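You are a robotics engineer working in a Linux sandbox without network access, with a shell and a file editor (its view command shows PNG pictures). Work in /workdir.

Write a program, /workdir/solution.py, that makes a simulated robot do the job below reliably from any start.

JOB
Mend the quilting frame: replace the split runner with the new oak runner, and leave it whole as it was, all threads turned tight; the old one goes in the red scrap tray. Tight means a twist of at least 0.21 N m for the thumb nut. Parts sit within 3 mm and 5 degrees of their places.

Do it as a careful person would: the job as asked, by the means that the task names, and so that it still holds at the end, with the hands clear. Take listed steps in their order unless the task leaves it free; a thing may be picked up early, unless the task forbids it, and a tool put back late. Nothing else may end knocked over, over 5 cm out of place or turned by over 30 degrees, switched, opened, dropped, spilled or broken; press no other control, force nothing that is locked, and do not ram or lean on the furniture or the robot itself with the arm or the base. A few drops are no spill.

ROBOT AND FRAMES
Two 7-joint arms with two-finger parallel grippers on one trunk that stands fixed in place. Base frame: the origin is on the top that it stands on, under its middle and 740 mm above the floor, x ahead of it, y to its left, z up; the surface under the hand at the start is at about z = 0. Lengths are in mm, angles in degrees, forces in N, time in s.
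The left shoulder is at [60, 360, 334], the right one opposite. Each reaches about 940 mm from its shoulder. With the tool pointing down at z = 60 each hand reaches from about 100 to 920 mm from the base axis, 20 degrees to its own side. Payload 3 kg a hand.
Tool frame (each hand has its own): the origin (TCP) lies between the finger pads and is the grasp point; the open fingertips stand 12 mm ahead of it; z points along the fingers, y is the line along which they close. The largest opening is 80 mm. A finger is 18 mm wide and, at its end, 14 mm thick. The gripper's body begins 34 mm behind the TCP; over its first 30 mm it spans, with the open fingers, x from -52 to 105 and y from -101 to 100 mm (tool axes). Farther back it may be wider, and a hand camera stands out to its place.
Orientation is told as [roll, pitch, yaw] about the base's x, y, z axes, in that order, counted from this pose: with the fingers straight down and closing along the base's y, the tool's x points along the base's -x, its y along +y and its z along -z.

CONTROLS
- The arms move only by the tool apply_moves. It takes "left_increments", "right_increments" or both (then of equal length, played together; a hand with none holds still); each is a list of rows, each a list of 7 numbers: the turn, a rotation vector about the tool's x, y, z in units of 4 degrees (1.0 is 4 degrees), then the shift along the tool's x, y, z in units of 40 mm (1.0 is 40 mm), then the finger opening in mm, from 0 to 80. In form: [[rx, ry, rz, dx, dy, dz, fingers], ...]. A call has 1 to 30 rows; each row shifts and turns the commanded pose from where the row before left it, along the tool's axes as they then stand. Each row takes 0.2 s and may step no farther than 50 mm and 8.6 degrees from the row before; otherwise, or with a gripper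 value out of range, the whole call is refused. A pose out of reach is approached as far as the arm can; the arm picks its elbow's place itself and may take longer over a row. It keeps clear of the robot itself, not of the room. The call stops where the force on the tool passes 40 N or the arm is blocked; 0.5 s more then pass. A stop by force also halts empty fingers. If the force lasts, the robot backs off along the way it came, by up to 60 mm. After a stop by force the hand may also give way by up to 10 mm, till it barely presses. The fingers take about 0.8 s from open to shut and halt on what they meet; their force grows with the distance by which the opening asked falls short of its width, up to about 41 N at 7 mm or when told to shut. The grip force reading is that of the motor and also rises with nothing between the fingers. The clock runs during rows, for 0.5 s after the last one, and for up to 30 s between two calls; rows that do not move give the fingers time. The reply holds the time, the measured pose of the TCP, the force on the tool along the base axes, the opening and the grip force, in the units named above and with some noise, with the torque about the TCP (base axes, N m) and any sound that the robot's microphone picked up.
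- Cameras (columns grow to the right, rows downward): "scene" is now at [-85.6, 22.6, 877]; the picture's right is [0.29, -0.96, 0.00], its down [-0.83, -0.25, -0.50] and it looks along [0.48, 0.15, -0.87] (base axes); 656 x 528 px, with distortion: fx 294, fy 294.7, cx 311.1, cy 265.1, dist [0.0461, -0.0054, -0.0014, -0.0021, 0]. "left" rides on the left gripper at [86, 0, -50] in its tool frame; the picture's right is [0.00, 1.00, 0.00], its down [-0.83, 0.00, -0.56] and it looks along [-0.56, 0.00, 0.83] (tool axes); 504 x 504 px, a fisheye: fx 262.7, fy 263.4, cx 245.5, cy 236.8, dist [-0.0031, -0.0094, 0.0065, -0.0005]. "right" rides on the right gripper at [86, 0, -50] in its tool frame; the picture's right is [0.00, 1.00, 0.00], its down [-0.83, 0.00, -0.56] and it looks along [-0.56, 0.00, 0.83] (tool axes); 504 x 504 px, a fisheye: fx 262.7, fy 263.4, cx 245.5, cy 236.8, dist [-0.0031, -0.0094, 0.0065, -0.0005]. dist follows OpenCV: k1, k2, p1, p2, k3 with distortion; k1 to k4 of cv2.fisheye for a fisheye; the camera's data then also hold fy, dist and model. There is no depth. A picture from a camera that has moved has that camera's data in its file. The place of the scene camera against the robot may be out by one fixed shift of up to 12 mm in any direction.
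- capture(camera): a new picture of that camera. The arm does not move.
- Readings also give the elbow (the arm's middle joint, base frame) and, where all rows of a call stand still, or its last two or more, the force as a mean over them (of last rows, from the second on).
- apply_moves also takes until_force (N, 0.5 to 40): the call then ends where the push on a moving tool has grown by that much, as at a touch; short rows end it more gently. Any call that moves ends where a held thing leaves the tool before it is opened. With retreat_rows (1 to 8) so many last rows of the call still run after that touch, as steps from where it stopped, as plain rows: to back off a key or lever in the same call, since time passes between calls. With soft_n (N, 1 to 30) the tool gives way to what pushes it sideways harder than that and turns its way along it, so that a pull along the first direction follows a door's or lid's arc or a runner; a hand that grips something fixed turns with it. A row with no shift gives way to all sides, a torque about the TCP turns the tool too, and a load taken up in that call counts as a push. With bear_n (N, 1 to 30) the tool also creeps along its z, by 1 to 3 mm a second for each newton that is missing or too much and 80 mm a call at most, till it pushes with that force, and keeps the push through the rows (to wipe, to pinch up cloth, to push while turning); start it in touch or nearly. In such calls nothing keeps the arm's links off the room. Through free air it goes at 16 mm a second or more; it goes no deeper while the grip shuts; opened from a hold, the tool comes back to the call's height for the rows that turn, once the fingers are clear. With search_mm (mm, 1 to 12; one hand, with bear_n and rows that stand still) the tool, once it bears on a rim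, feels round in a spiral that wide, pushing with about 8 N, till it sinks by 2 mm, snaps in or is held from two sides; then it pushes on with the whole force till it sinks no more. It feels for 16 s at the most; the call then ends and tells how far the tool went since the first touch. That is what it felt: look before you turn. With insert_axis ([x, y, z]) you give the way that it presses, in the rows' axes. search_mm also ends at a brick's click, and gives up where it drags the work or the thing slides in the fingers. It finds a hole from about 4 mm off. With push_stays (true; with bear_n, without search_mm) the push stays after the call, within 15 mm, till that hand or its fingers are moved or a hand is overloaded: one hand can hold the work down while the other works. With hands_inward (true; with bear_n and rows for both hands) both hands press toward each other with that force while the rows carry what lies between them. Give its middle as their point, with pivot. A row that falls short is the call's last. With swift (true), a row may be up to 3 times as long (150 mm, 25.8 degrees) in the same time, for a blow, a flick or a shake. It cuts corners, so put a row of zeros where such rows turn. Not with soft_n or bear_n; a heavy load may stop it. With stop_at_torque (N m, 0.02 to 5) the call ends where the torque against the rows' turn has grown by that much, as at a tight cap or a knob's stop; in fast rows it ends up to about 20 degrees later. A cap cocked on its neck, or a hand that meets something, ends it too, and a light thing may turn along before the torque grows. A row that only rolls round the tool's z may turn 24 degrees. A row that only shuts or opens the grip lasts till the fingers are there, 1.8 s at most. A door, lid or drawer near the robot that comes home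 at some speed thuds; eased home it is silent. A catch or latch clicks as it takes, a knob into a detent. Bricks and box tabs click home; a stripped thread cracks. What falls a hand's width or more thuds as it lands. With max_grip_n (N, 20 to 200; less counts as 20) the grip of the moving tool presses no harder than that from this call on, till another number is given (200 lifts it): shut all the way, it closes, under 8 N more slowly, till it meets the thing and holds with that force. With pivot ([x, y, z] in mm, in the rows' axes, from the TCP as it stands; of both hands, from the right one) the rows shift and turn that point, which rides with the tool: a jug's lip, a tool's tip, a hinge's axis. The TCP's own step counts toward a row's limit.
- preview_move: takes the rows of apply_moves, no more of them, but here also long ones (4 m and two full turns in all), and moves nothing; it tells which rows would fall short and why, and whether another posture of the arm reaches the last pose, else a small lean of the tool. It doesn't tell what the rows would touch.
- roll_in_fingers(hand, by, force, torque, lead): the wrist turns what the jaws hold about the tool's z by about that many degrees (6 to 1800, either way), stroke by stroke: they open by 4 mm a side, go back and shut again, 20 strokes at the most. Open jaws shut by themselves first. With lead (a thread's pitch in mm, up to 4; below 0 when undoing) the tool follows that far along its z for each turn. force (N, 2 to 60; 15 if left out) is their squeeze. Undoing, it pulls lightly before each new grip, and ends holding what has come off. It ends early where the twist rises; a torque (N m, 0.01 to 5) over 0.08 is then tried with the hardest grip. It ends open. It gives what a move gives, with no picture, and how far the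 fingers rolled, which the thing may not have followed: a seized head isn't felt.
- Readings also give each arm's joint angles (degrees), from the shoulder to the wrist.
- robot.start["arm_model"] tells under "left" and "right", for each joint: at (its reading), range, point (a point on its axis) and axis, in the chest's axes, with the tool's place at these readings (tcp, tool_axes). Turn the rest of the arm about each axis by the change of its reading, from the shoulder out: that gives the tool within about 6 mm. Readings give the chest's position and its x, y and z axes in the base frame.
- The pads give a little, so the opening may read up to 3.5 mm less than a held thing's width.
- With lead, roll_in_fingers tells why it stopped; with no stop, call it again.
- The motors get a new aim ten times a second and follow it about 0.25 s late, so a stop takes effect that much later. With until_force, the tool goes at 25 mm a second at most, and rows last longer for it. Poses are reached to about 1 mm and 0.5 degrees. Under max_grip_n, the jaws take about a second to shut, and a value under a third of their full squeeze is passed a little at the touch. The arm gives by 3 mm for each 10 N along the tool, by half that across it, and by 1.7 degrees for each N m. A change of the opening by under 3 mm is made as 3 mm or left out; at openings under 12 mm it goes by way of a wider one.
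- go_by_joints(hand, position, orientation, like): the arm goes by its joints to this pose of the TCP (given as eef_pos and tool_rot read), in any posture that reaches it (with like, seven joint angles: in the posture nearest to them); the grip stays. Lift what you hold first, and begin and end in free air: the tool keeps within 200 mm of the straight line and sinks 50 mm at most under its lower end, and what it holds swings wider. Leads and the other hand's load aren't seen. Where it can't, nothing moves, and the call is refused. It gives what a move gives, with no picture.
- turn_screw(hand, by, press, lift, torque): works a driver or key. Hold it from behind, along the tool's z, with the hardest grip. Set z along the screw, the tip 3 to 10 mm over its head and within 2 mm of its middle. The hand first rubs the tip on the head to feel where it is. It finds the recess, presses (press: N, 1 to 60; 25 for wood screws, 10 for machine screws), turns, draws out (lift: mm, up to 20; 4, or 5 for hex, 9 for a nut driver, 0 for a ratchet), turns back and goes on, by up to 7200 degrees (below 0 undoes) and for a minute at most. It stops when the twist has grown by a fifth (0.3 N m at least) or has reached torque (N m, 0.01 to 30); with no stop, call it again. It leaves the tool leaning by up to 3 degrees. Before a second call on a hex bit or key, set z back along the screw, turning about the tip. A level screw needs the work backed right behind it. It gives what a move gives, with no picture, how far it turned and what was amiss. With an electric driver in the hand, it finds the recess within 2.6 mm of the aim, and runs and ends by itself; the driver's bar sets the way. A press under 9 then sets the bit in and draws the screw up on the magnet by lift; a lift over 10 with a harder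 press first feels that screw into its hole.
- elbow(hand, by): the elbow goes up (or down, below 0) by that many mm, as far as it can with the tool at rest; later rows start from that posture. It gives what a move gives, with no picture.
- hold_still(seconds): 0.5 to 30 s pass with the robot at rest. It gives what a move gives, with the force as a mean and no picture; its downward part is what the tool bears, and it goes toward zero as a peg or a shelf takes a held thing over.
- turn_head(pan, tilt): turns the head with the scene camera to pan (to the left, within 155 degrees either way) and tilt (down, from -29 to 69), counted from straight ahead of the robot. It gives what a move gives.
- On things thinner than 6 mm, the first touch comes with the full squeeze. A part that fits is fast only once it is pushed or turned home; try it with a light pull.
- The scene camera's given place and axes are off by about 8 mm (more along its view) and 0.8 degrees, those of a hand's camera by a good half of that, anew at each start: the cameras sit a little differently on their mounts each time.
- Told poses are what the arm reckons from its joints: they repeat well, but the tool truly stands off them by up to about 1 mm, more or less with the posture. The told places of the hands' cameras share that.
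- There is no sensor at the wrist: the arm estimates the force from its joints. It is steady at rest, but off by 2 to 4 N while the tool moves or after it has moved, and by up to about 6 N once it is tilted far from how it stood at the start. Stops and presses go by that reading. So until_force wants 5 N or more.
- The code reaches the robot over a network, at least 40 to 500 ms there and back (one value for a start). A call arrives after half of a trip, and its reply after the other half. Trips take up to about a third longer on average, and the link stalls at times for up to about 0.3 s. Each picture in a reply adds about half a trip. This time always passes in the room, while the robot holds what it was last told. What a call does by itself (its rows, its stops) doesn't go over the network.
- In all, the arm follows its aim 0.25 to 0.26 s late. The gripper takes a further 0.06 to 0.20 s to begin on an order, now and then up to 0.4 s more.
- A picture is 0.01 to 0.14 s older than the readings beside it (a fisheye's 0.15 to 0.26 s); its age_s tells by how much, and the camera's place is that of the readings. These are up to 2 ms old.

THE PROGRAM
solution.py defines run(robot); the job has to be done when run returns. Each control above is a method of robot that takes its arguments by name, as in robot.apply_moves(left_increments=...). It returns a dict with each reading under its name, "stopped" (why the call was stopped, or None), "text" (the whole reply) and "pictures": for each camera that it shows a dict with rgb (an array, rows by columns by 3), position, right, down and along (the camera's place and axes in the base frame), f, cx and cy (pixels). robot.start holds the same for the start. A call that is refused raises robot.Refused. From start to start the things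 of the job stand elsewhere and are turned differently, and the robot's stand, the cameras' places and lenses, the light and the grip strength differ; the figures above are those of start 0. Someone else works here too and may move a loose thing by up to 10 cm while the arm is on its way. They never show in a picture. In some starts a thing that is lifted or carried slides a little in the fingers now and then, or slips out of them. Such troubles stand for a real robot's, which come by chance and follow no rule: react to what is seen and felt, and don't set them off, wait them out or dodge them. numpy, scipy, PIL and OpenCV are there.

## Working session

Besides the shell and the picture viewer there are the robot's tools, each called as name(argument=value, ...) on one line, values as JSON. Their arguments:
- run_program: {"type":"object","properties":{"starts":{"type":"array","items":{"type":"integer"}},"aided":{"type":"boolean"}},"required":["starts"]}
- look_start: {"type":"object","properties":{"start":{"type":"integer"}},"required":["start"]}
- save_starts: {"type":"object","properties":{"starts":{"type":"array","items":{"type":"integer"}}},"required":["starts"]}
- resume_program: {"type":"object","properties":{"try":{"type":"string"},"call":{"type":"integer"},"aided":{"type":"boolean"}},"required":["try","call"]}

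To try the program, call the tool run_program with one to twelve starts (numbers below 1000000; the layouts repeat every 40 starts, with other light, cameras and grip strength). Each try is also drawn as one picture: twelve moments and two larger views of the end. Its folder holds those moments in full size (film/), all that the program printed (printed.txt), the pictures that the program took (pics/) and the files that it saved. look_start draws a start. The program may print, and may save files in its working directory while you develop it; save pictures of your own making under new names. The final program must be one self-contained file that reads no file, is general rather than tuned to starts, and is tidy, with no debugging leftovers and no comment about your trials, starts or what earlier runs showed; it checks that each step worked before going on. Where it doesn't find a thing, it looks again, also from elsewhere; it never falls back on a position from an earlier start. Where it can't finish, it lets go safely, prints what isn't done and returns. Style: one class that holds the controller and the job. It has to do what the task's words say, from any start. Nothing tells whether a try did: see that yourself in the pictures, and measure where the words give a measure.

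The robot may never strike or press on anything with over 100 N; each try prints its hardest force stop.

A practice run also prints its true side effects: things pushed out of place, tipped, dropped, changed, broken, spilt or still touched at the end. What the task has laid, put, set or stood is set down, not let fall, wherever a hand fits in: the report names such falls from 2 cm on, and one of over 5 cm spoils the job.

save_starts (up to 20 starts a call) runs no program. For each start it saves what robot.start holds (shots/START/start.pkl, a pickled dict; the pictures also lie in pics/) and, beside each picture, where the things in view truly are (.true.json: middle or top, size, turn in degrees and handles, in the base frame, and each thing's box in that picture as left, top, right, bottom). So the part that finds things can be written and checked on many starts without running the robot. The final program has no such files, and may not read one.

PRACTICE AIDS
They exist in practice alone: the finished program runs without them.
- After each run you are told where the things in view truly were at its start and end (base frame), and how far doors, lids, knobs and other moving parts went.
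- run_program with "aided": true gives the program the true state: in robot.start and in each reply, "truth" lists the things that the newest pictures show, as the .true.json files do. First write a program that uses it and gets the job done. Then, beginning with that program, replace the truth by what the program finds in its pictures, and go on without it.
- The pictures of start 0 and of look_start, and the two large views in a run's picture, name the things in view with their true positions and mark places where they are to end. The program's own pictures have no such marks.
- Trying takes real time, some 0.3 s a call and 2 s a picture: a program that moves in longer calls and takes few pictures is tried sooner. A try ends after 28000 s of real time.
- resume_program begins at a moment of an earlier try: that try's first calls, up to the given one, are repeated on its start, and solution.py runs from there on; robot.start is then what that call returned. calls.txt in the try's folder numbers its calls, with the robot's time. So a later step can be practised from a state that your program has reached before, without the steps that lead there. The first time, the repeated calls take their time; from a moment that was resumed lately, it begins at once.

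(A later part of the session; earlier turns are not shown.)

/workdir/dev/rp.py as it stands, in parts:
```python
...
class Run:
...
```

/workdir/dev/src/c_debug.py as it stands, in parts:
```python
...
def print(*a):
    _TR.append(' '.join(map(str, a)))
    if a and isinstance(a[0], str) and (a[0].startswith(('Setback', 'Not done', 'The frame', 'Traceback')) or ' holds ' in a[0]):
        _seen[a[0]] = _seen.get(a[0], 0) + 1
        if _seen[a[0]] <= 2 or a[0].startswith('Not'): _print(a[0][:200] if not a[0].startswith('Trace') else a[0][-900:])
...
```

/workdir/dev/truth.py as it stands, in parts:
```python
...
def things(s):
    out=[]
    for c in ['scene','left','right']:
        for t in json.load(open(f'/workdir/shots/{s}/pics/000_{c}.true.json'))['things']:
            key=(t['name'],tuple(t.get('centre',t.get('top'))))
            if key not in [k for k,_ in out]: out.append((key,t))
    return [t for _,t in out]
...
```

```bash
cd /workdir/dev; sed -n 760,1060p src/b_job.py; cat src/c_debug.py
```

```text
        """Brings the open fingers round a part, looking again on the way; choose gives the grip for where it is."""
        choice = choose()
        for _ in range(8):
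            hand = choice.hand
            self.ready(hand)
            place, tool = self.where(thing), self.tool(hand)
            if apart(tool, choice.tool) > 25 or abs(wrap(heading(tool) - heading(choice.tool))) > 15:
                self.travel(hand, choice.tool)
            self.pause(hand, OPEN)
            over = choice.tool[2, 3] + (50 if choice.tool[2, 3] > 90 else 60)
            near = self.tool(hand)[2, 3] < over + 10
            found = self.locate(self.look(hand), thing)
            if found is None and thing.fallen:
                self.find_lost(thing)
            elif found is None:
                self.sight(None if thing.mounted else thing)
            if found is None or apart(found, place) > 8 or (
                    thing.form is not NUT and abs(wrap(heading(found) - heading(place))) > 4):
                self.lift(hand)
                choice = choose()
                continue
            if thing.form is NUT:
                found = pose(*found[:3, 3], heading(choice.tool))
            choice.tool, choice.found = found @ np.linalg.inv(choice.grip), found
            if not near:
                self.glide(hand, raised(choice.tool, over))
                continue
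            self.settle(hand, raised(choice.tool, found[2, 3] + thing.form.height + 17))
            if self.touch_down(hand, choice.tool[2, 3], 8.0) < choice.tool[2, 3] + 2:
                return choice
            self.lift(hand)
        raise RuntimeError(f'the fingers could not be brought round {thing.name}')

    def get_at(self, thing, target=None):
        """Brings the fingers round a part so as to suit its target, after sliding the frame if that is of help."""
        def choose(stand=None):
            obstacles = self.obstacles([thing, self.tray] if target == 'tray' else [thing], stand)
            goals = [] if target is None else self.goals(thing, target, stand)
            return self.best_grip(thing, self.where(thing, stand), goals, obstacles)

        if choose().cost > AWKWARD and not thing.fallen:
            self.make_room(lambda stand: choose(stand).cost)
        return self.approach(thing, choose)

    def take(self, thing, target):
        """Picks a part up, off the frame or the table, for a target. Gives the hand that holds it."""
        if thing.lost:
            self.find_lost(thing)
        if target == 'spot':
            self.keep_spot(thing)
        choice = self.get_at(thing, target)
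        hand = choice.hand
        if thing.mounted and thing.form is NUT:
            self.unscrew(hand, thing)
            thing.grip = pose(z=self.where(thing)[2, 3] - self.tool(hand)[2, 3])
        else:
            self.pause(hand, 0, max_grip_n=FULL)
            thing.grip = np.linalg.inv(self.tool(hand)) @ choice.found
        self.held[hand], thing.mounted, thing.fallen = thing, False, False
        self.look(hand)
        bottom = (self.tool(hand) @ thing.grip)[2, 3]
        self.rise(hand, max(12, STUD_TOP + 6 - bottom) if bottom > 20 else 12, 5.0)
        self.lift(hand)
        return hand

    def lay_down(self, hand, target):
        """Sets the held part down on its spot or in the tray."""
        thing = self.held[hand]
        if target == 'tray':
            self.peek(hand, target, lambda view: self.see_loose(view, self.tray))
        else:
            self.keep_spot(thing)
        goal = self.best_goal(hand, thing.grip, self.goals(thing, target), self.obstacles([thing, self.tray]))[1]
        self.travel(hand, goal @ np.linalg.inv(thing.grip))
        self.look(hand)
        tool = goal @ np.linalg.inv(thing.grip)
        self.glide(hand, raised(tool, self.tool(hand)[2, 3]))
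        self.rise(hand, tool[2, 3] + 12 - self.tool(hand)[2, 3], 5.0, until_force=12.0)
        height = self.touch_down(hand, tool[2, 3] - 6) - tool[2, 3]
        if height > 3:
            self.look(hand)
            tool = goal @ np.linalg.inv(thing.grip)
            height = self.touch_down(hand, tool[2, 3] - 6, 9.0) - tool[2, 3]
        if not -4.5 < height < 3:
            if target == 'spot':
                self.shunned.append((thing.form.solids[0], thing.spot))
            self.lift(hand)
            raise RuntimeError(f'there was no bare ground under {thing.name}')
        self.let_go(hand, goal[2, 3])
        self.rise(hand, 60)
        thing.fallen, thing.spot = target == 'tray', None
        if not self.see_loose(self.look(hand), thing, 40) or apart(thing.pose, goal) > 15:
            thing.lost = True
            self.find_lost(thing)
            if target == 'tray' and np.any(np.abs(difference(goal, thing.pose)[:3]) > [25, 30, 4]):
                raise RuntimeError(f'{thing.name} does not lie in the tray')

    def peek(self, hand, target, see):
        """Looks past the held part at where it is to go, till that is seen where the hand expects it."""
        thing = self.held[hand]
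        back, height = (50, TRAVEL + 40) if target == 'tray' else (0, TRAVEL)
        for attempt in range(6):
            obstacles = self.obstacles([thing, self.tray])
            goal = self.best_goal(hand, thing.grip, self.goals(thing, target), obstacles)[1]
            above = levelled(goal @ np.linalg.inv(thing.grip), height + 20 * attempt)
            stops = [above @ pose(-back, s * (0 if thing.form is NUT else 120)) for s in SIDES]
            stops.sort(key=lambda stop: self.strain(hand, stop, obstacles) + apart(stop, self.stand) / 50)
            self.travel(hand, stops[0])
            view = self.look(hand)
            if see(view) and min(apart(goal, other) for other, _ in self.goals(thing, target)) < 15:
                return view
        raise RuntimeError(f'the place for {thing.name} was not found')

    def put_on(self, hand):
        """Lowers the held part over its stud or studs, lets go and checks that it sits."""
        thing = self.held[hand]
        stand = self.studs(self.peek(hand, 'seat', self.see_frame))
        goal = self.best_goal(hand, thing.grip, self.goals(thing, 'seat', stand), self.obstacles([thing]))[1]
        angle = np.radians(137.5 * thing.misses)
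        goal = pose(*0.25 * np.sqrt(thing.misses) * np.array([np.cos(angle), np.sin(angle)])) @ goal

        def tool_at(height):
            return raised(goal, stand[2, 3] + height) @ np.linalg.inv(thing.grip)

        if thing.form is not NUT:
            self.glide(hand, tool_at(STUD_TOP + 24))
        self.glide(hand, tool_at(STUD_TOP + 4), 12.0)
        if not self.see_frame(self.look(hand)) or apart(self.stand, stand) > 2:
            raise RuntimeError('the frame has moved')
        self.settle(hand, tool_at(STUD_TOP + 4))
        entry, home = tool_at(STRETCHER_TOP + 4), tool_at(thing.seat[2, 3])[2, 3]
        if thing.form is not NUT and self.touch_down(hand, entry[2, 3]) < entry[2, 3] + 2:
            self.settle(hand, entry)
        if all(self.touch_down(hand, home - 5, force) > home + 2 for force in (5.0, 8.0)):
            self.rise(hand, STUD_TOP + 6 - (self.tool(hand) @ thing.grip)[2, 3], 5.0)
            thing.misses += 1
            raise RuntimeError(f'{thing.name} did not go onto the studs')
        self.let_go(hand, goal[2, 3])
        thing.mounted, thing.spot = True, None
        if not self.seen_sitting(hand, thing):
            thing.mounted, thing.lost = False, True
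            raise RuntimeError(f'{thing.name} does not sit in its place')

    def seen_sitting(self, hand, thing):
        """Lifts the hand off a part and checks its seat, by a second view if the first leaves doubt."""
        self.pause(hand, OPEN)
        self.lift(hand)
        view = self.look(hand)
        if self.see_frame(view) and self.sits(view, thing):
            return True
        view = self.overlook(self.where(thing)[:2, 3], TRAVEL + 30, heading(self.tool(hand)) + np.array([90, -90]))
        return self.see_frame(view) and self.sits(view, thing)

    def transfer(self, thing, target):
        """Brings a part to its 'spot', its 'seat' or the 'tray'; by way of a spot if that takes both hands."""
        hand = next((hand for hand in HANDS if self.held[hand] is thing), None) or self.take(thing, target)
        if target != 'spot':
            obstacles = self.obstacles([thing, self.tray])
            cost, goal = self.best_goal(hand, thing.grip, self.goals(thing, target), obstacles)
            if cost > AWKWARD and self.best_grip(thing, goal, [], obstacles).hand != hand:
                self.lay_down(hand, 'spot')
                hand = self.take(thing, target)
        if target == 'seat':
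            self.put_on(hand)
        else:
            self.lay_down(hand, target)

    # ------------------------------------------------------------ threads

    def turns(self, angle, climb, opening):
        """The steps that turn the hand about its own axis and lift it, by whole tenths of a mm."""
        count = max(1, int(np.ceil(abs(angle) / 25 - 0.02)))
        climbs = np.diff(np.round(np.linspace(0, climb, count + 1), 1))
        return [[0, 0, step, 0, 0, angle / count, opening] for step in climbs]

    def stroke(self, hand, nut, angle, squeeze):
        """Lets go of a nut, winds the wrist back, shuts on it again and turns it, anticlockwise seen from above."""
        wrist = self.state[hand + '_joint angles'][6]
        room = WRIST[1] - wrist if angle * HANDS[hand] < 0 else wrist - WRIST[0]
        back = np.sign(angle) * np.clip(30 * np.ceil((abs(angle) - room) / 30), 0, STROKE - max(-20, room))
        start = nut.seat[2, 3]
        end = np.clip(start + PITCH * angle / 360, STRETCHER_TOP, THREAD_TOP)
        sag = (self.stand[2, 3] + start + 16 - self.tool(hand)[2, 3]) / 2
        steps = [[0] * 6 + [AJAR]] + self.turns(-back, sag, AJAR) + [[0] * 6 + [AJAR], [0] * 6 + [0]]
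        if not self.play(hand, steps + self.turns(angle, end - start, 0), swift=True, max_grip_n=squeeze):
            self.pause(hand, OPEN)
            self.lift(hand)
            raise RuntimeError(f'the hand was stopped while it turned {nut.name}')
        nut.seat = raised(nut.seat, end)

    def unscrew(self, hand, nut):
        """Turns the nut between the fingers off its thread, with a turn to spare, and keeps hold of it."""
        for _ in range(int(np.ceil(((THREAD_TOP - nut.seat[2, 3]) / PITCH + 1) * 360 / STROKE))):
            self.stroke(hand, nut, STROKE, FULL)
        if self.see_mounted(self.look(hand), nut, (2, 2, 1, 0.1, 0.1, 1)).score < 0.4:
            self.pause(hand, OPEN)
            self.lift(hand)
            nut.seat = raised(nut.seat, STRETCHER_TOP)
            raise RuntimeError(f'{nut.name} has not come up its thread')

    def held_twist(self, hand):
        """Opens the fingers and gives the twist that they had on the nut."""
        self.pause(hand)
        loaded = self.state[hand + '_ft_torque'][2]
        self.pause(hand, AJAR)
        return loaded - self.state[hand + '_ft_torque'][2]

    def tighten(self, nut):
        """Runs a nut down its stud, and turns it on in short strokes till it is felt to hold the twist."""
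        hand = self.get_at(nut).hand
        while nut.seat[2, 3] > STRETCHER_TOP:
            left = (nut.seat[2, 3] - STRETCHER_TOP) / PITCH * 360
            self.stroke(hand, nut, -min(STROKE, left + 20), LIGHT)
        for angle, squeeze in [(8, FIRM)] * 8 + ([(90, LIGHT)] + [(8, FULL)] * 4) * 5:
            self.stroke(hand, nut, -angle, squeeze)
            twist = self.held_twist(hand)
            if twist >= TIGHT:
                break
        if not self.seen_sitting(hand, nut) or twist < TIGHT:
            raise RuntimeError(f'{nut.name} did not come tight')
        print(f'{nut.name} holds {twist:.2f} N m')

    # ------------------------------------------------------------ the job

    def slide(self, axis, distance):
        """Slides the whole frame along one of its own axes, held by the middle of a bar, and notes how far."""
        bar = self.best_slide(self.stand, axis, distance).bar

        def choose():
            choice = self.best_slide(self.stand, axis, distance)
            choice.tool = self.stand @ bar.seat @ np.linalg.inv(choice.grip)
            return choice

        hand = self.approach(bar, choose).hand
        self.pause(hand, 0, max_grip_n=FULL)
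        start, way = self.tool(hand), self.stand[:3, axis]
        self.glide(hand, pose(*(distance * way)) @ start, 7.0)
        gone = (self.tool(hand)[:3, 3] - start[:3, 3]) @ way
        self.stand = pose(*(gone * way)) @ self.stand
        if self.slid and self.slid[-1][0] == axis:
            gone += self.slid.pop()[1]
        if abs(gone) > 10:
            self.slid.append((axis, gone))
        self.pause(hand, OPEN)
        self.sight()

    def make_room(self, strain):
        for axis, distance in self.plan_slides(strain):
            self.slide(axis, distance)

    def prepare(self):
        """Finds everything, slides the frame to where the hands can get at it, and keeps spots for its parts."""
        self.find_frame()
        self.ready(self.vantage(self.stand[:2, 3], 230, range(0, 360, 90))[0])
        self.survey()
        self.make_room(self.job_strain)
        if self.slid:
            self.survey()
        for thing in self.stretchers + self.nuts:
            self.keep_spot(thing)

    def slide_back(self):
        for axis, distance in self.slid[::-1]:
            self.slide(axis, -distance)
        if self.slid:
            raise RuntimeError('the frame did not slide all the way back')

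    def steps(self):
        """The job as a list of (what is to be done, method, its arguments)."""
        steps = [('find the work', self.prepare, ())]
        steps += [(f'take {thing.name} off', self.transfer, (thing, 'spot')) for thing in self.nuts + self.stretchers]
        steps += [('put the split runner in the scrap tray', self.transfer, (self.split, 'tray'))]
        steps += [(f'put {bar.name} on', self.transfer, (bar, 'seat')) for bar in [self.new] + self.stretchers]
        for nut in self.nuts:
            steps += [(f'put {nut.name} on', self.transfer, (nut, 'seat')), (f'tighten {nut.name}', self.tighten, (nut,))]
        return steps + [('leave the frame where it stood', self.slide_back, ())]

    def attempt(self, method, *arguments, times=10):
        """Does a step, again if it goes wrong. Tells whether it was done."""
        for _ in range(times):
            try:
                method(*arguments)
                return True
            except (RuntimeError, self.robot.Refused) as trouble:
                print(f'Setback: {trouble}.')
        return False

    def work(self):
        steps = self.steps()
        while steps and self.attempt(steps[0][1], *steps[0][2]):
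            steps.pop(0)
        for hand in HANDS:
            if self.held[hand] is not None:
                self.attempt(self.transfer, self.held[hand], 'spot', times=3)
        for hand in HANDS:
            self.attempt(self.rest, hand, times=2)
        print('Not done: ' + '; '.join(step[0] for step in steps) + '.' if steps else 'The frame is mended.')


def run(robot):
    FrameMender(robot).work()


# ======== debug wrapper (development only)
import pickle as _pk, traceback as _tb, time as _tm
np.set_printoptions(precision=2, suppress=True, linewidth=220)
_LOG = dict(calls=[], looks=[])
_depth = [0]
_TR = []
_print = print
def print(*a):
    _TR.append(' '.join(map(str, a)))
    if a and isinstance(a[0], str) and (a[0].startswith(('Setback', 'Not done', 'The frame', 'Traceback')) or ' holds ' in a[0]):
        _seen[a[0]] = _seen.get(a[0], 0) + 1
        if _seen[a[0]] <= 2 or a[0].startswith('Not'): _print(a[0][:200] if not a[0].startswith('Trace') else a[0][-900:])
_seen = {}
def _p(T): return 'None' if T is None else '(%.1f %.1f %.1f y%.1f)' % (*T[:3, 3], heading(T))
def _s(a):
    if isinstance(a, np.ndarray) and a.shape == (4, 4): return _p(a)
    if isinstance(a, SimpleNamespace):
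        if hasattr(a, 'name'): return a.name
        if hasattr(a, 'image'): return 'view'
        if hasattr(a, 'score'): return 'fit%s s%.2f n%.0f d%.2f' % (_p(a.pose), a.score, a.support, a.doubt[:2].max())
        if hasattr(a, 'cost'): return '%s %s c%.1f' % (a.hand, _p(a.tool), a.cost)
        return 'ns'
    if isinstance(a, (float, np.floating)): return '%.2f' % a
    if isinstance(a, (list, tuple)): return '[' + ','.join(_s(x) for x in a[:4]) + ']'
    if callable(a): return 'f'
    return str(a)
def _wrap(name, extra=None, enter=False):
    old = getattr(FrameMender, name)
    def new(self, *a, **k):
        pre = '%7.1f #%-4d' % (self.state['time_s'], len(_LOG['calls'])) + ' ' * _depth[0]
        if enter: print(pre + '>' + name, *[_s(x) for x in a])
        _depth[0] += 1
        try: r = old(self, *a, **k)
        finally: _depth[0] -= 1
        pre = '%7.1f #%-4d' % (self.state['time_s'], len(_LOG['calls'])) + ' ' * _depth[0]
        print(pre + name, *([] if enter else [_s(x) for x in a if not isinstance(x, list)]), '->', _s(r), extra(self, r, *a) if extra else '')
        return r
    setattr(FrameMender, name, new)
def _hand(self, r, h, *a): return '%s F%s w%.1f' % (_p(self.tool(h)), self.state[h + '_contact_force'], self.state[h + '_grip_width'])
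for _n in 'transfer calibrate sight survey slide put_on lay_down take tighten find_lost'.split(): _wrap(_n, enter=True)
for _n in 'recognise see_mounted sits plan_slides see_loose redness held_twist'.split(): _wrap(_n)
_wrap('see_frame', lambda s, r, *a: _p(s.stand))
_wrap('studs', lambda s, r, *a: difference(s.stand, r))
_wrap('keep_spot', lambda s, r, t, *a: _p(t.spot))
_wrap('follow', lambda s, r, v, t: '%s looks %s' % (difference(pose(yaw=round(heading(t.grip) / 180) * 180), t.grip), difference(pose(yaw=round(heading(t.looks) / 180) * 180), t.looks)))
_wrap('settle', lambda s, r, h, t: difference(s.tool(h), t))
_wrap('touch_down', _hand); _wrap('unscrew', _hand); _wrap('let_go', _hand)
_wrap('stroke', lambda s, r, h, *a: _hand(s, r, h) + ' g%.0f T%.2f q%.0f' % (s.state[h + '_grasp_force'], s.state[h + '_ft_torque'][2], s.state[h + '_joint angles'][6]))
_oc = FrameMender.call
def _call(self, name, **k):
    try: r = _oc(self, name, **k)
    except Exception as e:
        print('REFUSED', name, {a: b for a, b in k.items() if 'incr' not in a}, e); raise
    d = dict(r)
    if d.get('pictures'): d['pictures'] = {c: {**p, 'rgb': cv2.imencode('.png', p['rgb'])[1]} for c, p in d['pictures'].items()}
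    snap = dict(stand=self.stand, corr=dict(self.correction), mount=dict(self.mount), maps=None,
                parts=[{a: b for a, b in vars(t).items() if a != 'form'} for t in self.parts]) if name == 'capture' else None
    _LOG['calls'].append((name, k, d, snap))
    snd = [l for l in r.get('text', '').split('\n') if 'sound' in l.lower() or 'heard' in l.lower()]
    if (r.get('stopped') and 'until_force' not in k) or snd: print('%7.1f #%-4d  !!' % (self.state['time_s'], len(_LOG['calls'])), name, r.get('stopped'), snd)
    return r
FrameMender.call = _call
def run(robot):
    _LOG['start'] = dict(robot.start); m = FrameMender(robot)
    try: m.work()
    except Exception: print(_tb.format_exc())
    _LOG['maps'] = None if m.maps is None else vars(m.maps)
    _pk.dump(_LOG, open('log.pkl', 'wb'))
    print('END', m.state['time_s'], 'calls', len(_LOG['calls']), 'corr', m.correction)
    open('trace.txt', 'w').write('\n'.join(_TR) + '\n')
```

```bash
cd /workdir/runs; ls; ls 012_start74 | head -20; grep -a -n '!!' 012_start74/trace.txt | head; cat 012_start74/*.txt | grep -a -i -m 30 'leaflet\|side eff\|hardest'; cat /workdir/dev/rp.py
```

```text
002_start1
004_start2
005_start39
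006_start2
007_start2
007_start22
007_start29
008_start40
008_start41
008_start42
008_start43
008_start44
008_start46
009_start40
009_start41
009_start42
009_start43
009_start44
009_start45
009_start47
009_start48
009_start49
009_start51
009_start52
009_start53
010_start54
010_start55
010_start56
010_start57
010_start58
010_start59
010_start60
010_start61
010_start62
010_start63
010_start64
010_start65
011_start65
012_start66
012_start67
012_start68
012_start69
012_start70
012_start71
012_start72
012_start73
012_start74
012_start75
012_start76
012_start77
calls.txt
film
film.png
log.pkl
pics
printed.txt
solution.py
trace.txt
493: 1284.1 #714   !! go_by_joints stopped (left hand): the force on the tool passed its limit at 42 N (the readings are from after the stop); the commanded pose is now the measured one []
494: 1287.3 #717   !! go_by_joints stopped (left hand): the force on the tool passed its limit at 40 N (the readings are from after the stop); the commanded pose is now the measured one []
495: 1291.1 #720   !! go_by_joints stopped (left hand): the force on the tool passed its limit at 58 N (the readings are from after the stop); the commanded pose is now the measured one []
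"""replay helpers: R = Run('008_start43'); R.view(55); R.mender(55)"""
import pickle, glob, numpy as np, cv2, types, sys
from types import SimpleNamespace
src = open('/workdir/dev/src/a_vision.py').read() + open('/workdir/dev/src/b_job.py').read()
ns = {}
exec(compile(src, 'sol', 'exec'), ns)
globals().update({k: v for k, v in ns.items() if not k.startswith('__')})
np.set_printoptions(precision=2, suppress=True, linewidth=200)
def P(T): return 'None' if T is None else '(%.1f %.1f %.1f y%.1f)' % (*T[:3, 3], heading(T))
def F(r): return 'fit%s s%.2f n%.0f' % (P(r.pose), r.score, r.support)
class Run:
    def __init__(s, name):
        s.dir = '/workdir/runs/' + name
        s.log = pickle.load(open(s.dir + '/log.pkl', 'rb'))
        s.calls = s.log['calls']
    def captures(s, cam=None):
        return [i + 1 for i, c in enumerate(s.calls) if c[0] == 'capture' and (cam is None or c[1]['camera'] == cam)]
    def state(s, n):
        st = dict(s.log['start'])
        for c in s.calls[:n]: st.update(c[2])
        return st
    def pic(s, n):
        name, k, d, snap = s.calls[n - 1]
        p = dict(d['pictures'][k['camera']]); p['rgb'] = cv2.imdecode(p['rgb'], 1)
        return k['camera'], p
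    def mender(s, n):
        """a FrameMender in the state of capture call n (1-based), and the view"""
        m = FrameMender(SimpleNamespace(start=s.log['start']))
        m.state = s.state(n)
        name, k, d, snap = s.calls[n - 1]
        m.stand = snap['stand']; m.correction = dict(snap['corr']); m.mount = dict(snap['mount'])
        for t, v in zip(m.parts, snap['parts']):
            vars(t).update(v)
        cam, p = s.pic(n)
        view = view_of(p, m.correction[cam])
        m.calibrated = {h for h in HANDS if m.correction[h].any()}
        if s.log.get('maps'): m.maps = SimpleNamespace(**s.log['maps'])
        if cam != 'scene':
            view.hand = view.told @ np.linalg.inv(m.mount[cam])
            m.bias[cam] = np.linalg.inv(m.reading(cam)) @ view.hand
            view.blocks = [(hand_solids(m.state[cam + '_grip_width']), view.hand)]
            for t in m.parts:
                if t.grip is not None:
                    m.held[cam] = t
        view.name = cam
        return m, view
def draw(view, items=(), scale=2, crop=None):
    img = cv2.resize(view.lens['rgb'], None, fx=scale, fy=scale, interpolation=cv2.INTER_CUBIC)[..., ::-1].copy()
    cols = [(0, 255, 0), (255, 0, 255), (255, 255, 0), (0, 255, 255)]
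    for (model, where), col in zip(items, cols):
        e = moved(where, seen_edges(view, model, where))
        for u, v in project(view, e[:, :3]):
            cv2.circle(img, (int(((u + .5) * scale - .5) * 16), int(((v + .5) * scale - .5) * 16)), 16, col, -1, cv2.LINE_AA, 4)
    if crop: img = img[crop[1] * scale:crop[3] * scale, crop[0] * scale:crop[2] * scale]
    return img
def label(img, t):
    cv2.putText(img, str(t), (4, 16), cv2.FONT_HERSHEY_SIMPLEX, 0.55, (0, 0, 0), 3); cv2.putText(img, str(t), (4, 16), cv2.FONT_HERSHEY_SIMPLEX, 0.55, (255, 255, 255), 1); return img
def sheet(imgs, cols, path='/workdir/dev/out.png'):
    h = max(i.shape[0] for i in imgs); w = max(i.shape[1] for i in imgs)
    imgs = [np.pad(i, ((0, h - i.shape[0]), (0, w - i.shape[1]), (0, 0))) for i in imgs]
    while len(imgs) % cols: imgs.append(np.zeros_like(imgs[0]))
    cv2.imwrite(path, np.vstack([np.hstack(imgs[i:i + cols]) for i in range(0, len(imgs), cols)]))
ONE = lambda form: [(form, np.eye(4))]
```

```bash
cd /workdir/dev; sed -n 470,510p ../runs/012_start74/trace.txt | cut -c1-200; cat > t1.py <<'E'
from rp import *
R=Run('012_start74')
for n in range(708,728):
    name,k,d,s=R.calls[n-1]
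    print(n,name,{a:np.round(b,0) if not isinstance(b,str) else b for a,b in k.items() if 'incr' not in a}, d.get('left_eef_pos'), d.get('left_tool_rot'), d.get('left_contact_force'), d.get('left_joint angles'), d.get('left_elbow'), d.get('right_eef_pos'))
E
python3 t1.py; ls ../runs/012_start74/film
```

```text
 1224.2 #682  held_twist right -> 0.33 
 1227.3 #686  see_frame view -> True (319.2 -2.9 0.3 y38.1)
 1227.3 #686   see_mounted view thumb nut 3 -> fit(172.8 -18.5 82.1 y38.1) s0.78 n39 d0.60 
 1227.3 #686  sits view thumb nut 3 -> True 
thumb nut 3 holds 0.33 N m
 1227.3 #686 tighten -> None 
 1227.3 #686 >transfer thumb nut 4 seat
 1227.3 #686  >take thumb nut 4 seat
 1235.9 #691    recognise view (380.0 296.2 0.0 y18.5) 130 2.00 0 [10,10,1.50,0.10] f -> fit(379.9 295.9 -0.0 y18.3) s0.90 n45 d0.58 
 1235.9 #691   see_loose view thumb nut 4 -> True 
 1239.2 #695    recognise view (379.9 295.9 0.0 y18.3) 130 2.00 0 [10,10,1.50,0.10] f -> fit(380.1 295.9 0.3 y17.9) s0.85 n42 d0.65 
 1239.2 #695   see_loose view thumb nut 4 -> True 
 1241.1 #696   settle left (380.1 295.9 33.3 y0.0) -> None [ 0.17 -0.11 -0.07 -0.02  0.02  0.03]
 1243.9 #697   touch_down left 15.30 8.00 -> 15.06 (380.1 295.6 15.1 y-0.0) F[-1.8, 1.6, -0.6] w43.9
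 1247.3 #700   let_go left 0 -> None (380.1 295.6 15.2 y-0.0) F[-1.8, 1.5, -0.6] w34.0
Setback: thumb nut 4 slipped out of the fingers.
 1247.3 #700 >transfer thumb nut 4 seat
 1247.3 #700  >take thumb nut 4 seat
 1247.3 #700   >find_lost thumb nut 4
 1251.5 #704    see_frame view 30 -> True (318.8 -3.7 -0.6 y38.1)
 1263.1 #710    see_frame view 30 -> True (319.2 -2.6 0.6 y38.2)
 1263.1 #710   find_lost -> None 
 1263.1 #710   plan_slides f -> [] 
 1284.1 #714   !! go_by_joints stopped (left hand): the force on the tool passed its limit at 42 N (the readings are from after the stop); the commanded pose is now the measured one []
 1287.3 #717   !! go_by_joints stopped (left hand): the force on the tool passed its limit at 40 N (the readings are from after the stop); the commanded pose is now the measured one []
 1291.1 #720   !! go_by_joints stopped (left hand): the force on the tool passed its limit at 58 N (the readings are from after the stop); the commanded pose is now the measured one []
Setback: the left arm found no way.
 1291.1 #720 >transfer thumb nut 4 seat
 1291.1 #720  >take thumb nut 4 seat
 1291.1 #720   plan_slides f -> [] 
 1305.1 #724    recognise view (418.9 329.3 0.0 y0.1) 130 2.00 0 [10,10,1.50,0.10] f -> fit(419.9 329.3 0.0 y0.1) s0.90 n45 d0.65 
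 1305.1 #724   see_loose view thumb nut 4 -> True 
 1308.5 #728    recognise view (419.9 329.3 0.0 y0.1) 130 2.00 0 [10,10,1.50,0.10] f -> fit(420.0 329.3 0.1 y0.1) s0.85 n43 d0.70 
 1308.5 #728   see_loose view thumb nut 4 -> True 
 1311.3 #730   settle left (420.0 329.3 33.1 y0.0) -> None [ 0.11 -0.01 -0.74  0.35 -0.05  0.12]
 1314.1 #731   touch_down left 15.11 8.00 -> 15.26 (420.4 329.1 15.3 y-0.0) F[-2.0, 1.3, -1.1] w43.9
 1316.8 #734   follow view thumb nut 4 -> None [ -0.34   0.08 -14.96   0.45  -0.05   0.02] looks [ -0.18   0.03 -15.     0.46  -0.19   0.02]
 1320.0 #736  take -> left 
 1320.0 #736  >put_on left
 1327.2 #741   follow view thumb nut 4 -> None [ -0.34   0.08 -14.96   0.45  -0.05   0.02] looks [ -0.18   0.03 -15.     0.46  -0.19   0.02]
 1327.2 #741   see_frame view -> True (319.2 -4.1 0.2 y38.0)
708 go_by_joints {'hand': 'right', 'position': array([340., 256., 220.]), 'orientation': array([ 0.,  0., 90.]), 'like': array([ 66.,  29.,   0.,  95.,   0.,  56., -24.])} [378.7, 445.4, 559.9] [0.2, 0.0, 15.0] [-1.1, 1.4, -1.8] [-14.3, -37.7, -0.4, 120.1, -0.4, 97.6, 0.4] [-64.0, 328.9, 635.1] [339.9, 255.8, 220.3]
709 apply_moves {} [378.8, 445.3, 559.9] [0.2, 0.0, 15.0] [-1.1, 1.4, -1.8] [-14.3, -37.7, -0.3, 120.1, -0.4, 97.6, 0.4] [-64.0, 328.9, 635.1] [339.9, 255.9, 220.1]
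710 capture {'camera': 'right'} None None None None None None
711 go_by_joints {'hand': 'right', 'position': array([234.,  22., 220.]), 'orientation': array([ 0.,  0., 90.]), 'like': array([ 66., -12.,   0., 150.,   0.,  41., -25.])} [378.8, 445.2, 559.9] [0.2, 0.0, 15.0] [-1.3, 1.3, -1.9] [-14.3, -37.7, -0.3, 120.1, -0.4, 97.6, 0.4] [-64.0, 328.9, 635.1] [234.1, 22.4, 220.2]
712 go_by_joints {'hand': 'right', 'position': array([234.,  22., 220.]), 'orientation': array([ 0.,  0., 66.]), 'like': array([ 66., -12.,   0., 150.,   0.,  41.,   0.])} [378.8, 445.3, 559.9] [0.2, 0.0, 15.0] [-1.1, 1.4, -1.7] [-14.3, -37.7, -0.4, 120.1, -0.4, 97.6, 0.4] [-64.0, 328.9, 635.1] [233.9, 22.2, 219.9]
713 go_by_joints {'hand': 'right', 'position': array([ 379., -445.,  560.]), 'orientation': array([  0.,   0., -15.]), 'like': array([-15., -38.,   0., 120.,   0.,  98.,   0.])} [378.8, 445.2, 559.9] [0.2, 0.0, 15.0] [-1.3, 1.4, -2.1] [-14.3, -37.7, -0.3, 120.1, -0.4, 97.6, 0.4] [-64.0, 328.9, 635.1] [378.8, -445.7, 560.2]
714 go_by_joints {'hand': 'left', 'position': array([419., 329., 150.]), 'orientation': array([ 0.,  0., -0.]), 'like': array([  5., -11.,   0., 163.,   0.,  27.,   5.])} [459.3, 357.5, 231.3] [0.2, 0.2, 3.4] [-0.5, 1.6, 0.1] [0.3, -16.8, 0.2, 153.3, -0.3, 43.7, 4.0] [47.9, 360.1, 660.1] [378.7, -445.9, 560.0]
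715 go_by_joints {'hand': 'left', 'position': array([480., 357., 291.]), 'orientation': array([0., 0., 3.]), 'like': array([  0., -19.,   0., 146.,   0.,  54.,   4.])} [480.1, 357.4, 291.4] [0.0, 0.0, 3.3] [-0.9, 0.8, -1.3] [0.3, -19.2, 0.0, 145.6, 0.0, 53.6, 3.6] [34.1, 360.0, 659.9] [378.9, -445.7, 560.0]
716 go_by_joints {'hand': 'left', 'position': array([480., 357., 291.]), 'orientation': array([0., 0., 4.]), 'like': array([  0., -19.,   0., 146.,   0.,  54.,   5.])} [480.2, 357.3, 291.5] [0.0, 0.0, 4.3] [-0.9, 0.4, -2.1] [0.2, -19.2, 0.2, 145.5, 0.1, 53.7, 4.6] [34.1, 360.0, 659.9] [378.9, -445.7, 560.0]
717 go_by_joints {'hand': 'left', 'position': array([419., 329., 150.]), 'orientation': array([ 0.,  0., -0.]), 'like': array([  5., -11.,   0., 163.,   0.,  27.,   5.])} [478.4, 353.5, 276.5] [0.2, 0.2, 4.0] [-0.5, 1.4, 1.3] [0.4, -18.1, 0.5, 146.8, 0.0, 51.5, 5.0] [40.0, 359.1, 660.1] [378.9, -445.7, 560.0]
718 go_by_joints {'hand': 'left', 'position': array([480., 353., 396.]), 'orientation': array([0., 0., 4.]), 'like': array([  1., -25.,   0., 135.,   0.,  70.,   5.])} [479.8, 352.8, 396.5] [0.1, 0.1, 4.0] [-2.1, 1.8, -2.4] [0.4, -24.7, 0.5, 134.4, 0.1, 70.3, 4.9] [2.9, 360.0, 656.1] [378.9, -445.6, 560.0]
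719 go_by_joints {'hand': 'left', 'position': array([480., 353., 396.]), 'orientation': array([0., 0., 4.]), 'like': array([  1., -25.,   0., 135.,   0.,  70.,   5.])} [480.0, 352.8, 396.4] [0.1, 0.2, 4.0] [-2.2, 1.4, -2.4] [0.4, -24.6, 0.5, 134.3, 0.1, 70.4, 4.9] [2.9, 360.0, 656.1] [378.8, -445.7, 560.1]
720 go_by_joints {'hand': 'left', 'position': array([419., 329., 150.]), 'orientation': array([ 0.,  0., -0.]), 'like': array([  5., -11.,   0., 163.,   0.,  27.,   5.])} [477.2, 340.6, 270.5] [0.2, -0.3, 2.1] [-1.4, 0.6, -0.7] [1.3, -17.9, 1.4, 147.8, 0.3, 49.8, 4.6] [41.0, 357.9, 659.7] [378.9, -445.7, 560.0]
721 go_by_joints {'hand': 'left', 'position': array([419., 329., 150.]), 'orientation': array([ 0.,  0., -0.]), 'like': array([  5., -11.,   0., 163.,   0.,  27.,   5.])} [418.7, 328.9, 149.5] [0.2, 0.0, 0.0] [-1.4, 1.5, -1.0] [2.6, -10.7, 2.6, 163.4, 0.7, 27.4, 4.5] [82.0, 355.1, 660.0] [378.8, -445.7, 560.0]
722 apply_moves {} [418.8, 328.9, 149.7] [0.2, 0.0, 0.0] [-1.5, 1.4, -1.0] [2.6, -10.7, 2.6, 163.3, 0.7, 27.5, 4.5] [82.0, 355.1, 660.0] [378.9, -445.7, 560.0]
723 apply_moves {} [418.8, 328.9, 149.8] [0.2, 0.0, 0.0] [-1.5, 1.4, -1.1] [2.6, -10.7, 2.6, 163.3, 0.7, 27.5, 4.5] [82.0, 355.1, 660.0] [378.9, -445.7, 560.0]
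724 capture {'camera': 'left'} None None None None None None
725 apply_moves {} [419.6, 330.4, 75.5] [0.2, 0.0, 0.0] [-2.1, 0.3, -0.3] [2.1, 5.4, 2.2, 162.5, -2.0, 12.1, 6.3] [172.1, 353.1, 640.8] [378.8, -445.7, 560.1]
726 apply_moves {} [419.5, 330.4, 75.8] [0.2, 0.0, 0.0] [-1.4, 0.4, -0.8] [2.0, 5.3, 2.3, 162.5, -1.7, 12.2, 6.0] [170.9, 353.1, 640.9] [378.9, -445.7, 560.0]
727 apply_moves {} [419.5, 330.4, 75.8] [0.2, 0.0, 0.0] [-1.4, 0.4, -0.7] [2.0, 5.3, 2.3, 162.5, -1.7, 12.2, 6.0] [170.9, 353.1, 640.9] [378.9, -445.7, 560.0]
00_0s.png
01_43s.png
02_78s.png
03_131s.png
04_232s.png
05_333s.png
06_520s.png
07_680s.png
08_841s.png
09_1040s.png
10_1214s.png
11_1459s.png
```

View /workdir/runs/012_start74/film/11_1459s.png

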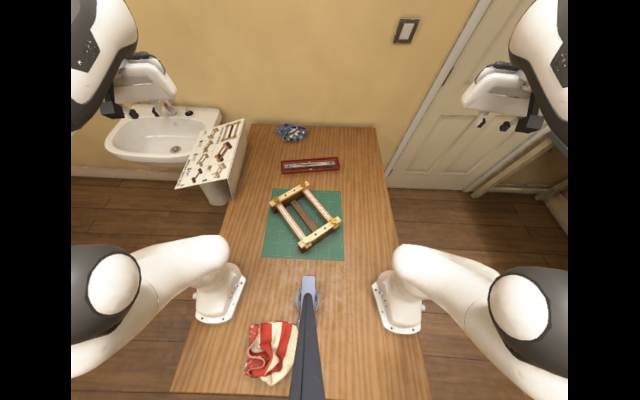

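View /workdir/runs/012_start74/film/10_1214s.png

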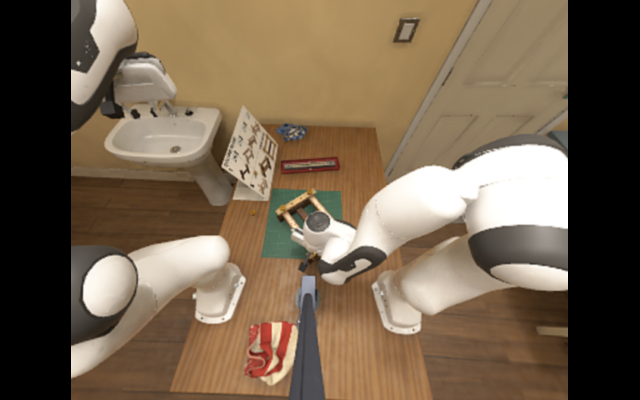

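```bash
cd /workdir; ls shots | tr '\n' ' '; ls shots/34 shots/34/pics; python3 - <<'E'
import json,glob
for s in (34,):
    for f in glob.glob(f'/workdir/shots/{s}/pics/*scene*.true.json'):
        d=json.load(open(f))
        for t in (d if isinstance(d,list) else d.get('things',d)):
            print(t)
E
cat dev/t_plan.py
```

```text
0 1 10 11 12 13 14 15 16 17 18 19 2 20 21 22 23 24 25 26 27 28 29 3 30 31 32 33 34 35 36 37 38 39 4 5 6 7 8 9 shots/34:
pics
start.pkl

shots/34/pics:
000_left.json
000_left.png
000_left.true.json
000_right.json
000_right.png
000_right.true.json
000_scene.json
000_scene.png
000_scene.true.json
{'name': 'frame stand', 'centre': [365.0, 34.0, 48.0], 'size': [286.0, 224.0, 96.0], 'yaw': 39.0, 'tilt': 0, 'foot_top_z': [0.0, 96.0], 'box': [256, 225, 357, 328]}
{'name': 'oak runner', 'centre': [316.0, 95.0, 59.0], 'size': [300.0, 30.0, 18.0], 'yaw': 39.0, 'tilt': 0, 'foot_top_z': [50.0, 68.0], 'box': [257, 250, 317, 321]}
{'name': 'oak runner', 'centre': [597.0, -9.0, 9.0], 'size': [300.0, 30.0, 18.0], 'yaw': 88.0, 'tilt': 0, 'foot_top_z': [0.0, 18.0], 'box': [280, 216, 359, 230]}
{'name': 'frame stretcher', 'centre': [267.0, -44.0, 75.0], 'size': [224.0, 28.0, 14.0], 'yaw': 129.0, 'tilt': 0, 'foot_top_z': [68.0, 82.0], 'box': [296, 272, 359, 320]}
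{'name': 'frame stretcher', 'centre': [462.0, 112.0, 75.0], 'size': [224.0, 28.0, 14.0], 'yaw': 129.0, 'tilt': 0, 'foot_top_z': [68.0, 82.0], 'box': [253, 222, 313, 261]}
{'name': 'thumb nut', 'centre': [315.0, -105.0, 90.0], 'size': [28.0, 28.0, 16.0], 'yaw': 39.0, 'tilt': 0, 'foot_top_z': [82.0, 98.0], 'box': [344, 274, 353, 284]}
{'name': 'thumb nut', 'centre': [218.0, 17.0, 90.0], 'size': [28.0, 28.0, 16.0], 'yaw': 39.0, 'tilt': 0, 'foot_top_z': [82.0, 98.0], 'box': [303, 302, 313, 312]}
{'name': 'thumb nut', 'centre': [511.0, 51.0, 90.0], 'size': [28.0, 28.0, 16.0], 'yaw': 39.0, 'tilt': 0, 'foot_top_z': [82.0, 98.0], 'box': [298, 223, 306, 231]}
{'name': 'thumb nut', 'centre': [414.0, 173.0, 90.0], 'size': [28.0, 28.0, 16.0], 'yaw': 39.0, 'tilt': 0, 'foot_top_z': [82.0, 98.0], 'box': [259, 245, 268, 254]}
{'name': 'split runner', 'centre': [413.0, -27.0, 59.0], 'size': [300.0, 30.0, 18.0], 'yaw': 39.0, 'tilt': 0, 'foot_top_z': [50.0, 68.0], 'box': [295, 227, 356, 293]}
{'name': 'scrap tray', 'top': [709.0, 17.0, 4.0], 'size': [84.0, 339.0], 'yaw': 8.0}
{'name': 'quilting frame leaflet', 'centre': [667.0, 326.0, 133.0], 'size': [420.0, 193.0, 265.0], 'yaw': 0.0, 'tilt': 0, 'foot_top_z': [0.0, 265.0], 'box': [181, 109, 267, 252]}
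{'name': 'red scrap tray', 'centre': [709.0, 17.0, 11.0], 'size': [90.0, 345.0, 22.0], 'yaw': 8.0, 'tilt': 0, 'foot_top_z': [0.0, 22.0], 'box': [271, 187, 358, 214]}
import sys,time
exec(open('src/a_vision.py').read()+open('src/b_job.py').read())
from truth import things,start
from mont import mont
ims=[]
class R:
    Refused=KeyError
for s in map(int,sys.argv[1:]):
    T=things(s); f=lambda n:[t for t in T if t['name']==n]
    st=f('frame stand')[0]
    r=R(); r.start=start(s); m=FrameMender(r)
    m.stand=pose(*st['centre'][:2],0,st['yaw'])
    m.scene_view=lambda:view_of(r.start['pictures']['scene'],m.correction['scene'])
    def sight(t):
        c=np.array(st['centre'][:2]); nr=max(f('oak runner'),key=lambda t:np.hypot(*(np.array(t['centre'][:2])-c))); print('   SIGHT',t.name); t.pose=pose(*nr['centre'][:2],0,nr['yaw'])
    m.sight=sight
    t0=time.time(); m.calibrated.add(m.vantage(m.stand[:2,3],230,range(0,360,90))[0])
    for h in HANDS: m.resting[h]=True
    m.survey(); t1=time.time()
    j0=m.job_strain(m.stand); sl=m.plan_slides(m.job_strain); s0=m.stand; cs=[]
    for a,d in sl: b=m.best_slide(m.stand,a,d); cs.append((b.hand,int(b.cost))); m.stand=m.stand@nudge(d*np.eye(6)[a])
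    t2=time.time(); j1=m.job_strain(m.stand)
    try:
        for t in m.stretchers+m.nuts: m.keep_spot(t)
        sp=[]
        for t in m.stretchers+m.nuts:
            ob=m.obstacles([t]); a=m.best_grip(t,m.where(t),m.goals(t,'spot'),ob); b=m.best_grip(t,t.spot,m.goals(t,'seat'),ob); sp.append('%d/%d/%d'%(a.cost,b.cost,m.on_map('beyond',carry(t.spot,footprint(t.form))).max()))
    except RuntimeError as e: print(e)
    g=m.best_grip(m.new,m.new.pose,m.goals(m.new,'seat'),m.obstacles(m.nuts+m.stretchers+[m.split,m.new]))
    print(s,m.calibrated,round(j0,1),sl,cs,round(j1,1),'new',g.hand,g.grip[0,3],round(g.cost,1),' '.join(sp),f'{t1-t0:.1f} {t2-t1:.1f} {time.time()-t2:.1f}s',flush=True)
    im=plan_view(m.scene_view(),MAP_MIDDLE,MAP_HALF,MAP_CELL,0)[0][...,::-1].copy()
    im[m.maps.bare>0]=im[m.maps.bare>0]*.7+[0,70,0]; im[m.maps.clutter<=0]=im[m.maps.clutter<=0]*.6+[100,0,0]; im[m.maps.tall<=0]=im[m.maps.tall<=0]*.4+[0,0,150]
    im=cv2.resize(im.clip(0,255).astype(np.uint8),None,fx=2,fy=2)
    def box(T,h,col): cv2.polylines(im,[(((carry(T,np.array([(1,1,0),(1,-1,0),(-1,-1,0),(-1,1,0)])*h)[:,:2]-MAP_MIDDLE)/MAP_CELL+MAP_HALF)*2).astype(np.int32)],True,col,1)
    box(m.stand,[150,112,0],(255,255,0))
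    for t in m.parts:
        if t.spot is not None: box(t.spot,t.form.half,(0,255,255))
        if not t.mounted: box(t.pose,t.form.half,(255,0,255))
    im=np.ascontiguousarray(im[70:-30,60:-80].transpose(1,0,2)[::-1,::-1]); cv2.putText(im,str(s),(5,20),0,.7,(255,255,255),2); ims.append(im)
mont(ims,sys.argv[1]+'_plan.png',5,.95)
```

```bash
cd /workdir/dev; cat truth.py mont.py; python3 - <<'E'
from truth import things,start
import numpy as np
for s in range(40):
    T=things(s)
    L=[t for t in T if 'leaflet' in t['name']]
    st=[t for t in T if t['name']=='frame stand'][0]
    oth=[t['name'] for t in T if t['name'] not in ('frame stand','oak runner','frame stretcher','thumb nut','split runner','scrap tray','red scrap tray','quilting frame leaflet')]
    print(s,[(t['centre'],t['size'],t['yaw'],t['box']) for t in L][:1],st['centre'][:2],st['yaw'],set(oth))
E
```

```text
import json,glob,pickle,numpy as np
def things(s):
    out=[]
    for c in ['scene','left','right']:
        for t in json.load(open(f'/workdir/shots/{s}/pics/000_{c}.true.json'))['things']:
            key=(t['name'],tuple(t.get('centre',t.get('top'))))
            if key not in [k for k,_ in out]: out.append((key,t))
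    return [t for _,t in out]
def start(s): return pickle.load(open(f'/workdir/shots/{s}/start.pkl','rb'))
import sys,cv2,numpy as np
def mont(ims,out,cols=3,scale=1):
    h=max(i.shape[0] for i in ims); w=max(i.shape[1] for i in ims)
    ims=[cv2.copyMakeBorder(i,0,h-i.shape[0],0,w-i.shape[1],cv2.BORDER_CONSTANT) for i in ims]
    while len(ims)%cols: ims.append(np.zeros_like(ims[0]))
    m=np.vstack([np.hstack(ims[i:i+cols]) for i in range(0,len(ims),cols)])
    if scale!=1: m=cv2.resize(m,None,fx=scale,fy=scale,interpolation=cv2.INTER_CUBIC if scale>1 else cv2.INTER_AREA)
    cv2.imwrite(out,m)
if __name__=='__main__':
    mont([cv2.imread(f) for f in sys.argv[4:]],sys.argv[1],int(sys.argv[2]),float(sys.argv[3]))
0 [([679.0, -114.0, 133.0], [420.0, 193.0, 265.0], -91.0, [343, 144, 501, 254])] [427.0, 360.0] -137.0 {'red doll quilt'}
1 [([659.0, 331.0, 133.0], [420.0, 193.0, 265.0], -1.0, [102, 152, 194, 287])] [331.0, -171.0] -43.0 {'blue doll quilt'}
2 [([651.0, 327.0, 133.0], [420.0, 193.0, 265.0], 4.0, [151, 131, 232, 276])] [342.0, -70.0] -10.0 set()
3 [([692.0, 322.0, 133.0], [420.0, 193.0, 265.0], -1.0, [246, 108, 329, 219])] [286.0, 25.0] 39.0 set()
4 [([306.0, 626.0, 133.0], [420.0, 193.0, 265.0], 47.0, [144, 141, 225, 239])] [232.0, 117.0] 10.0 set()
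5 [([577.0, -141.0, 133.0], [420.0, 193.0, 265.0], -92.0, [335, 173, 491, 254])] [319.0, 359.0] -74.0 {'red doll quilt'}
6 [([688.0, 330.0, 133.0], [420.0, 193.0, 265.0], -2.0, [113, 134, 206, 253])] [238.0, -67.0] -23.0 set()
7 [([317.0, 632.0, 133.0], [420.0, 193.0, 265.0], 42.0, [100, 172, 206, 273])] [363.0, 16.0] 2.0 {'blue doll quilt'}
8 [([586.0, 329.0, 133.0], [420.0, 193.0, 265.0], 1.0, [204, 117, 286, 255])] [262.0, 67.0] 3.0 set()
9 [([667.0, 330.0, 133.0], [420.0, 193.0, 265.0], -4.0, [180, 156, 263, 251])] [228.0, 25.0] -64.0 set()
10 [([675.0, -103.0, 133.0], [420.0, 193.0, 265.0], -87.0, [341, 179, 478, 257])] [504.0, 341.0] -85.0 {'red doll quilt'}
11 [([650.0, 342.0, 133.0], [420.0, 193.0, 265.0], 0.0, [124, 109, 228, 262])] [240.0, -109.0] -54.0 set()
12 [([655.0, 330.0, 133.0], [420.0, 193.0, 265.0], 4.0, [149, 142, 236, 250])] [266.0, -59.0] 35.0 set()
13 [([662.0, 319.0, 133.0], [420.0, 193.0, 265.0], 0.0, [100, 148, 204, 278])] [317.0, -82.0] 16.0 set()
14 [([671.0, 320.0, 133.0], [420.0, 193.0, 265.0], 2.0, [143, 107, 235, 260])] [333.0, -44.0] -71.0 {'blue doll quilt'}
15 [([658.0, 323.0, 133.0], [420.0, 193.0, 265.0], 3.0, [135, 81, 229, 255])] [320.0, -106.0] 22.0 set()
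16 [([580.0, 329.0, 133.0], [420.0, 193.0, 265.0], 2.0, [144, 87, 248, 249])] [253.0, -29.0] 19.0 {'blue doll quilt'}
17 [([248.0, 634.0, 133.0], [420.0, 193.0, 265.0], 46.0, [74, 179, 172, 255])] [303.0, 25.0] -8.0 {'blue doll quilt'}
18 [([673.0, -99.0, 133.0], [420.0, 193.0, 265.0], -93.0, [349, 144, 505, 256])] [407.0, 375.0] -49.0 {'red doll quilt'}
19 [([292.0, 605.0, 133.0], [420.0, 193.0, 265.0], 44.0, [83, 175, 216, 286])] [278.0, 79.0] 52.0 {'blue doll quilt'}
20 [([688.0, -112.0, 133.0], [420.0, 193.0, 265.0], -90.0, [366, 131, 554, 260])] [378.0, 375.0] -57.0 {'red doll quilt'}
21 [([272.0, 659.0, 133.0], [420.0, 193.0, 265.0], 44.0, [115, 161, 199, 255])] [248.0, 93.0] 54.0 set()
22 [([655.0, 327.0, 133.0], [420.0, 193.0, 265.0], -3.0, [176, 121, 285, 240])] [272.0, 13.0] 5.0 set()
23 [([661.0, 320.0, 133.0], [420.0, 193.0, 265.0], 1.0, [107, 114, 212, 256])] [313.0, -146.0] 46.0 set()
24 [([672.0, 328.0, 133.0], [420.0, 193.0, 265.0], 3.0, [179, 143, 258, 250])] [296.0, 45.0] 16.0 set()
25 [([247.0, 634.0, 133.0], [420.0, 193.0, 265.0], 42.0, [106, 156, 207, 239])] [256.0, 129.0] 17.0 {'blue doll quilt'}
26 [([675.0, 319.0, 133.0], [420.0, 193.0, 265.0], 0.0, [168, 127, 249, 247])] [335.0, -38.0] 29.0 set()
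27 [([156.0, 699.0, 133.0], [420.0, 193.0, 265.0], 45.0, [118, 186, 179, 302])] [218.0, 165.0] 23.0 {'blue doll quilt'}
28 [([629.0, 324.0, 133.0], [420.0, 193.0, 265.0], -5.0, [144, 149, 236, 261])] [248.0, -24.0] 67.0 set()
29 [([662.0, 340.0, 133.0], [420.0, 193.0, 265.0], 1.0, [204, 148, 287, 251])] [354.0, -30.0] -19.0 set()
30 [([668.0, 328.0, 133.0], [420.0, 193.0, 265.0], -4.0, [206, 113, 298, 239])] [310.0, -10.0] 40.0 set()
31 [([688.0, 338.0, 133.0], [420.0, 193.0, 265.0], 1.0, [127, 165, 213, 264])] [283.0, -95.0] 41.0 set()
32 [([648.0, 326.0, 133.0], [420.0, 193.0, 265.0], 4.0, [155, 146, 244, 271])] [344.0, 8.0] 37.0 set()
33 [([673.0, 331.0, 133.0], [420.0, 193.0, 265.0], 2.0, [120, 152, 213, 267])] [298.0, -98.0] -30.0 set()
34 [([667.0, 326.0, 133.0], [420.0, 193.0, 265.0], 0.0, [181, 109, 267, 252])] [365.0, 34.0] 39.0 set()
35 [([681.0, 330.0, 133.0], [420.0, 193.0, 265.0], -2.0, [163, 70, 263, 235])] [320.0, 72.0] 6.0 set()
36 [([673.0, 325.0, 133.0], [420.0, 193.0, 265.0], 2.0, [171, 127, 259, 256])] [327.0, -53.0] -41.0 set()
37 [([635.0, -186.0, 133.0], [420.0, 193.0, 265.0], -88.0, [331, 159, 462, 247])] [431.0, 307.0] -107.0 {'red doll quilt'}
38 [([688.0, 338.0, 133.0], [420.0, 193.0, 265.0], 1.0, [163, 145, 237, 255])] [259.0, -94.0] 45.0 {'blue doll quilt'}
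39 [([674.0, 324.0, 133.0], [420.0, 193.0, 265.0], 0.0, [149, 147, 238, 248])] [228.0, -83.0] -3.0 set()
```

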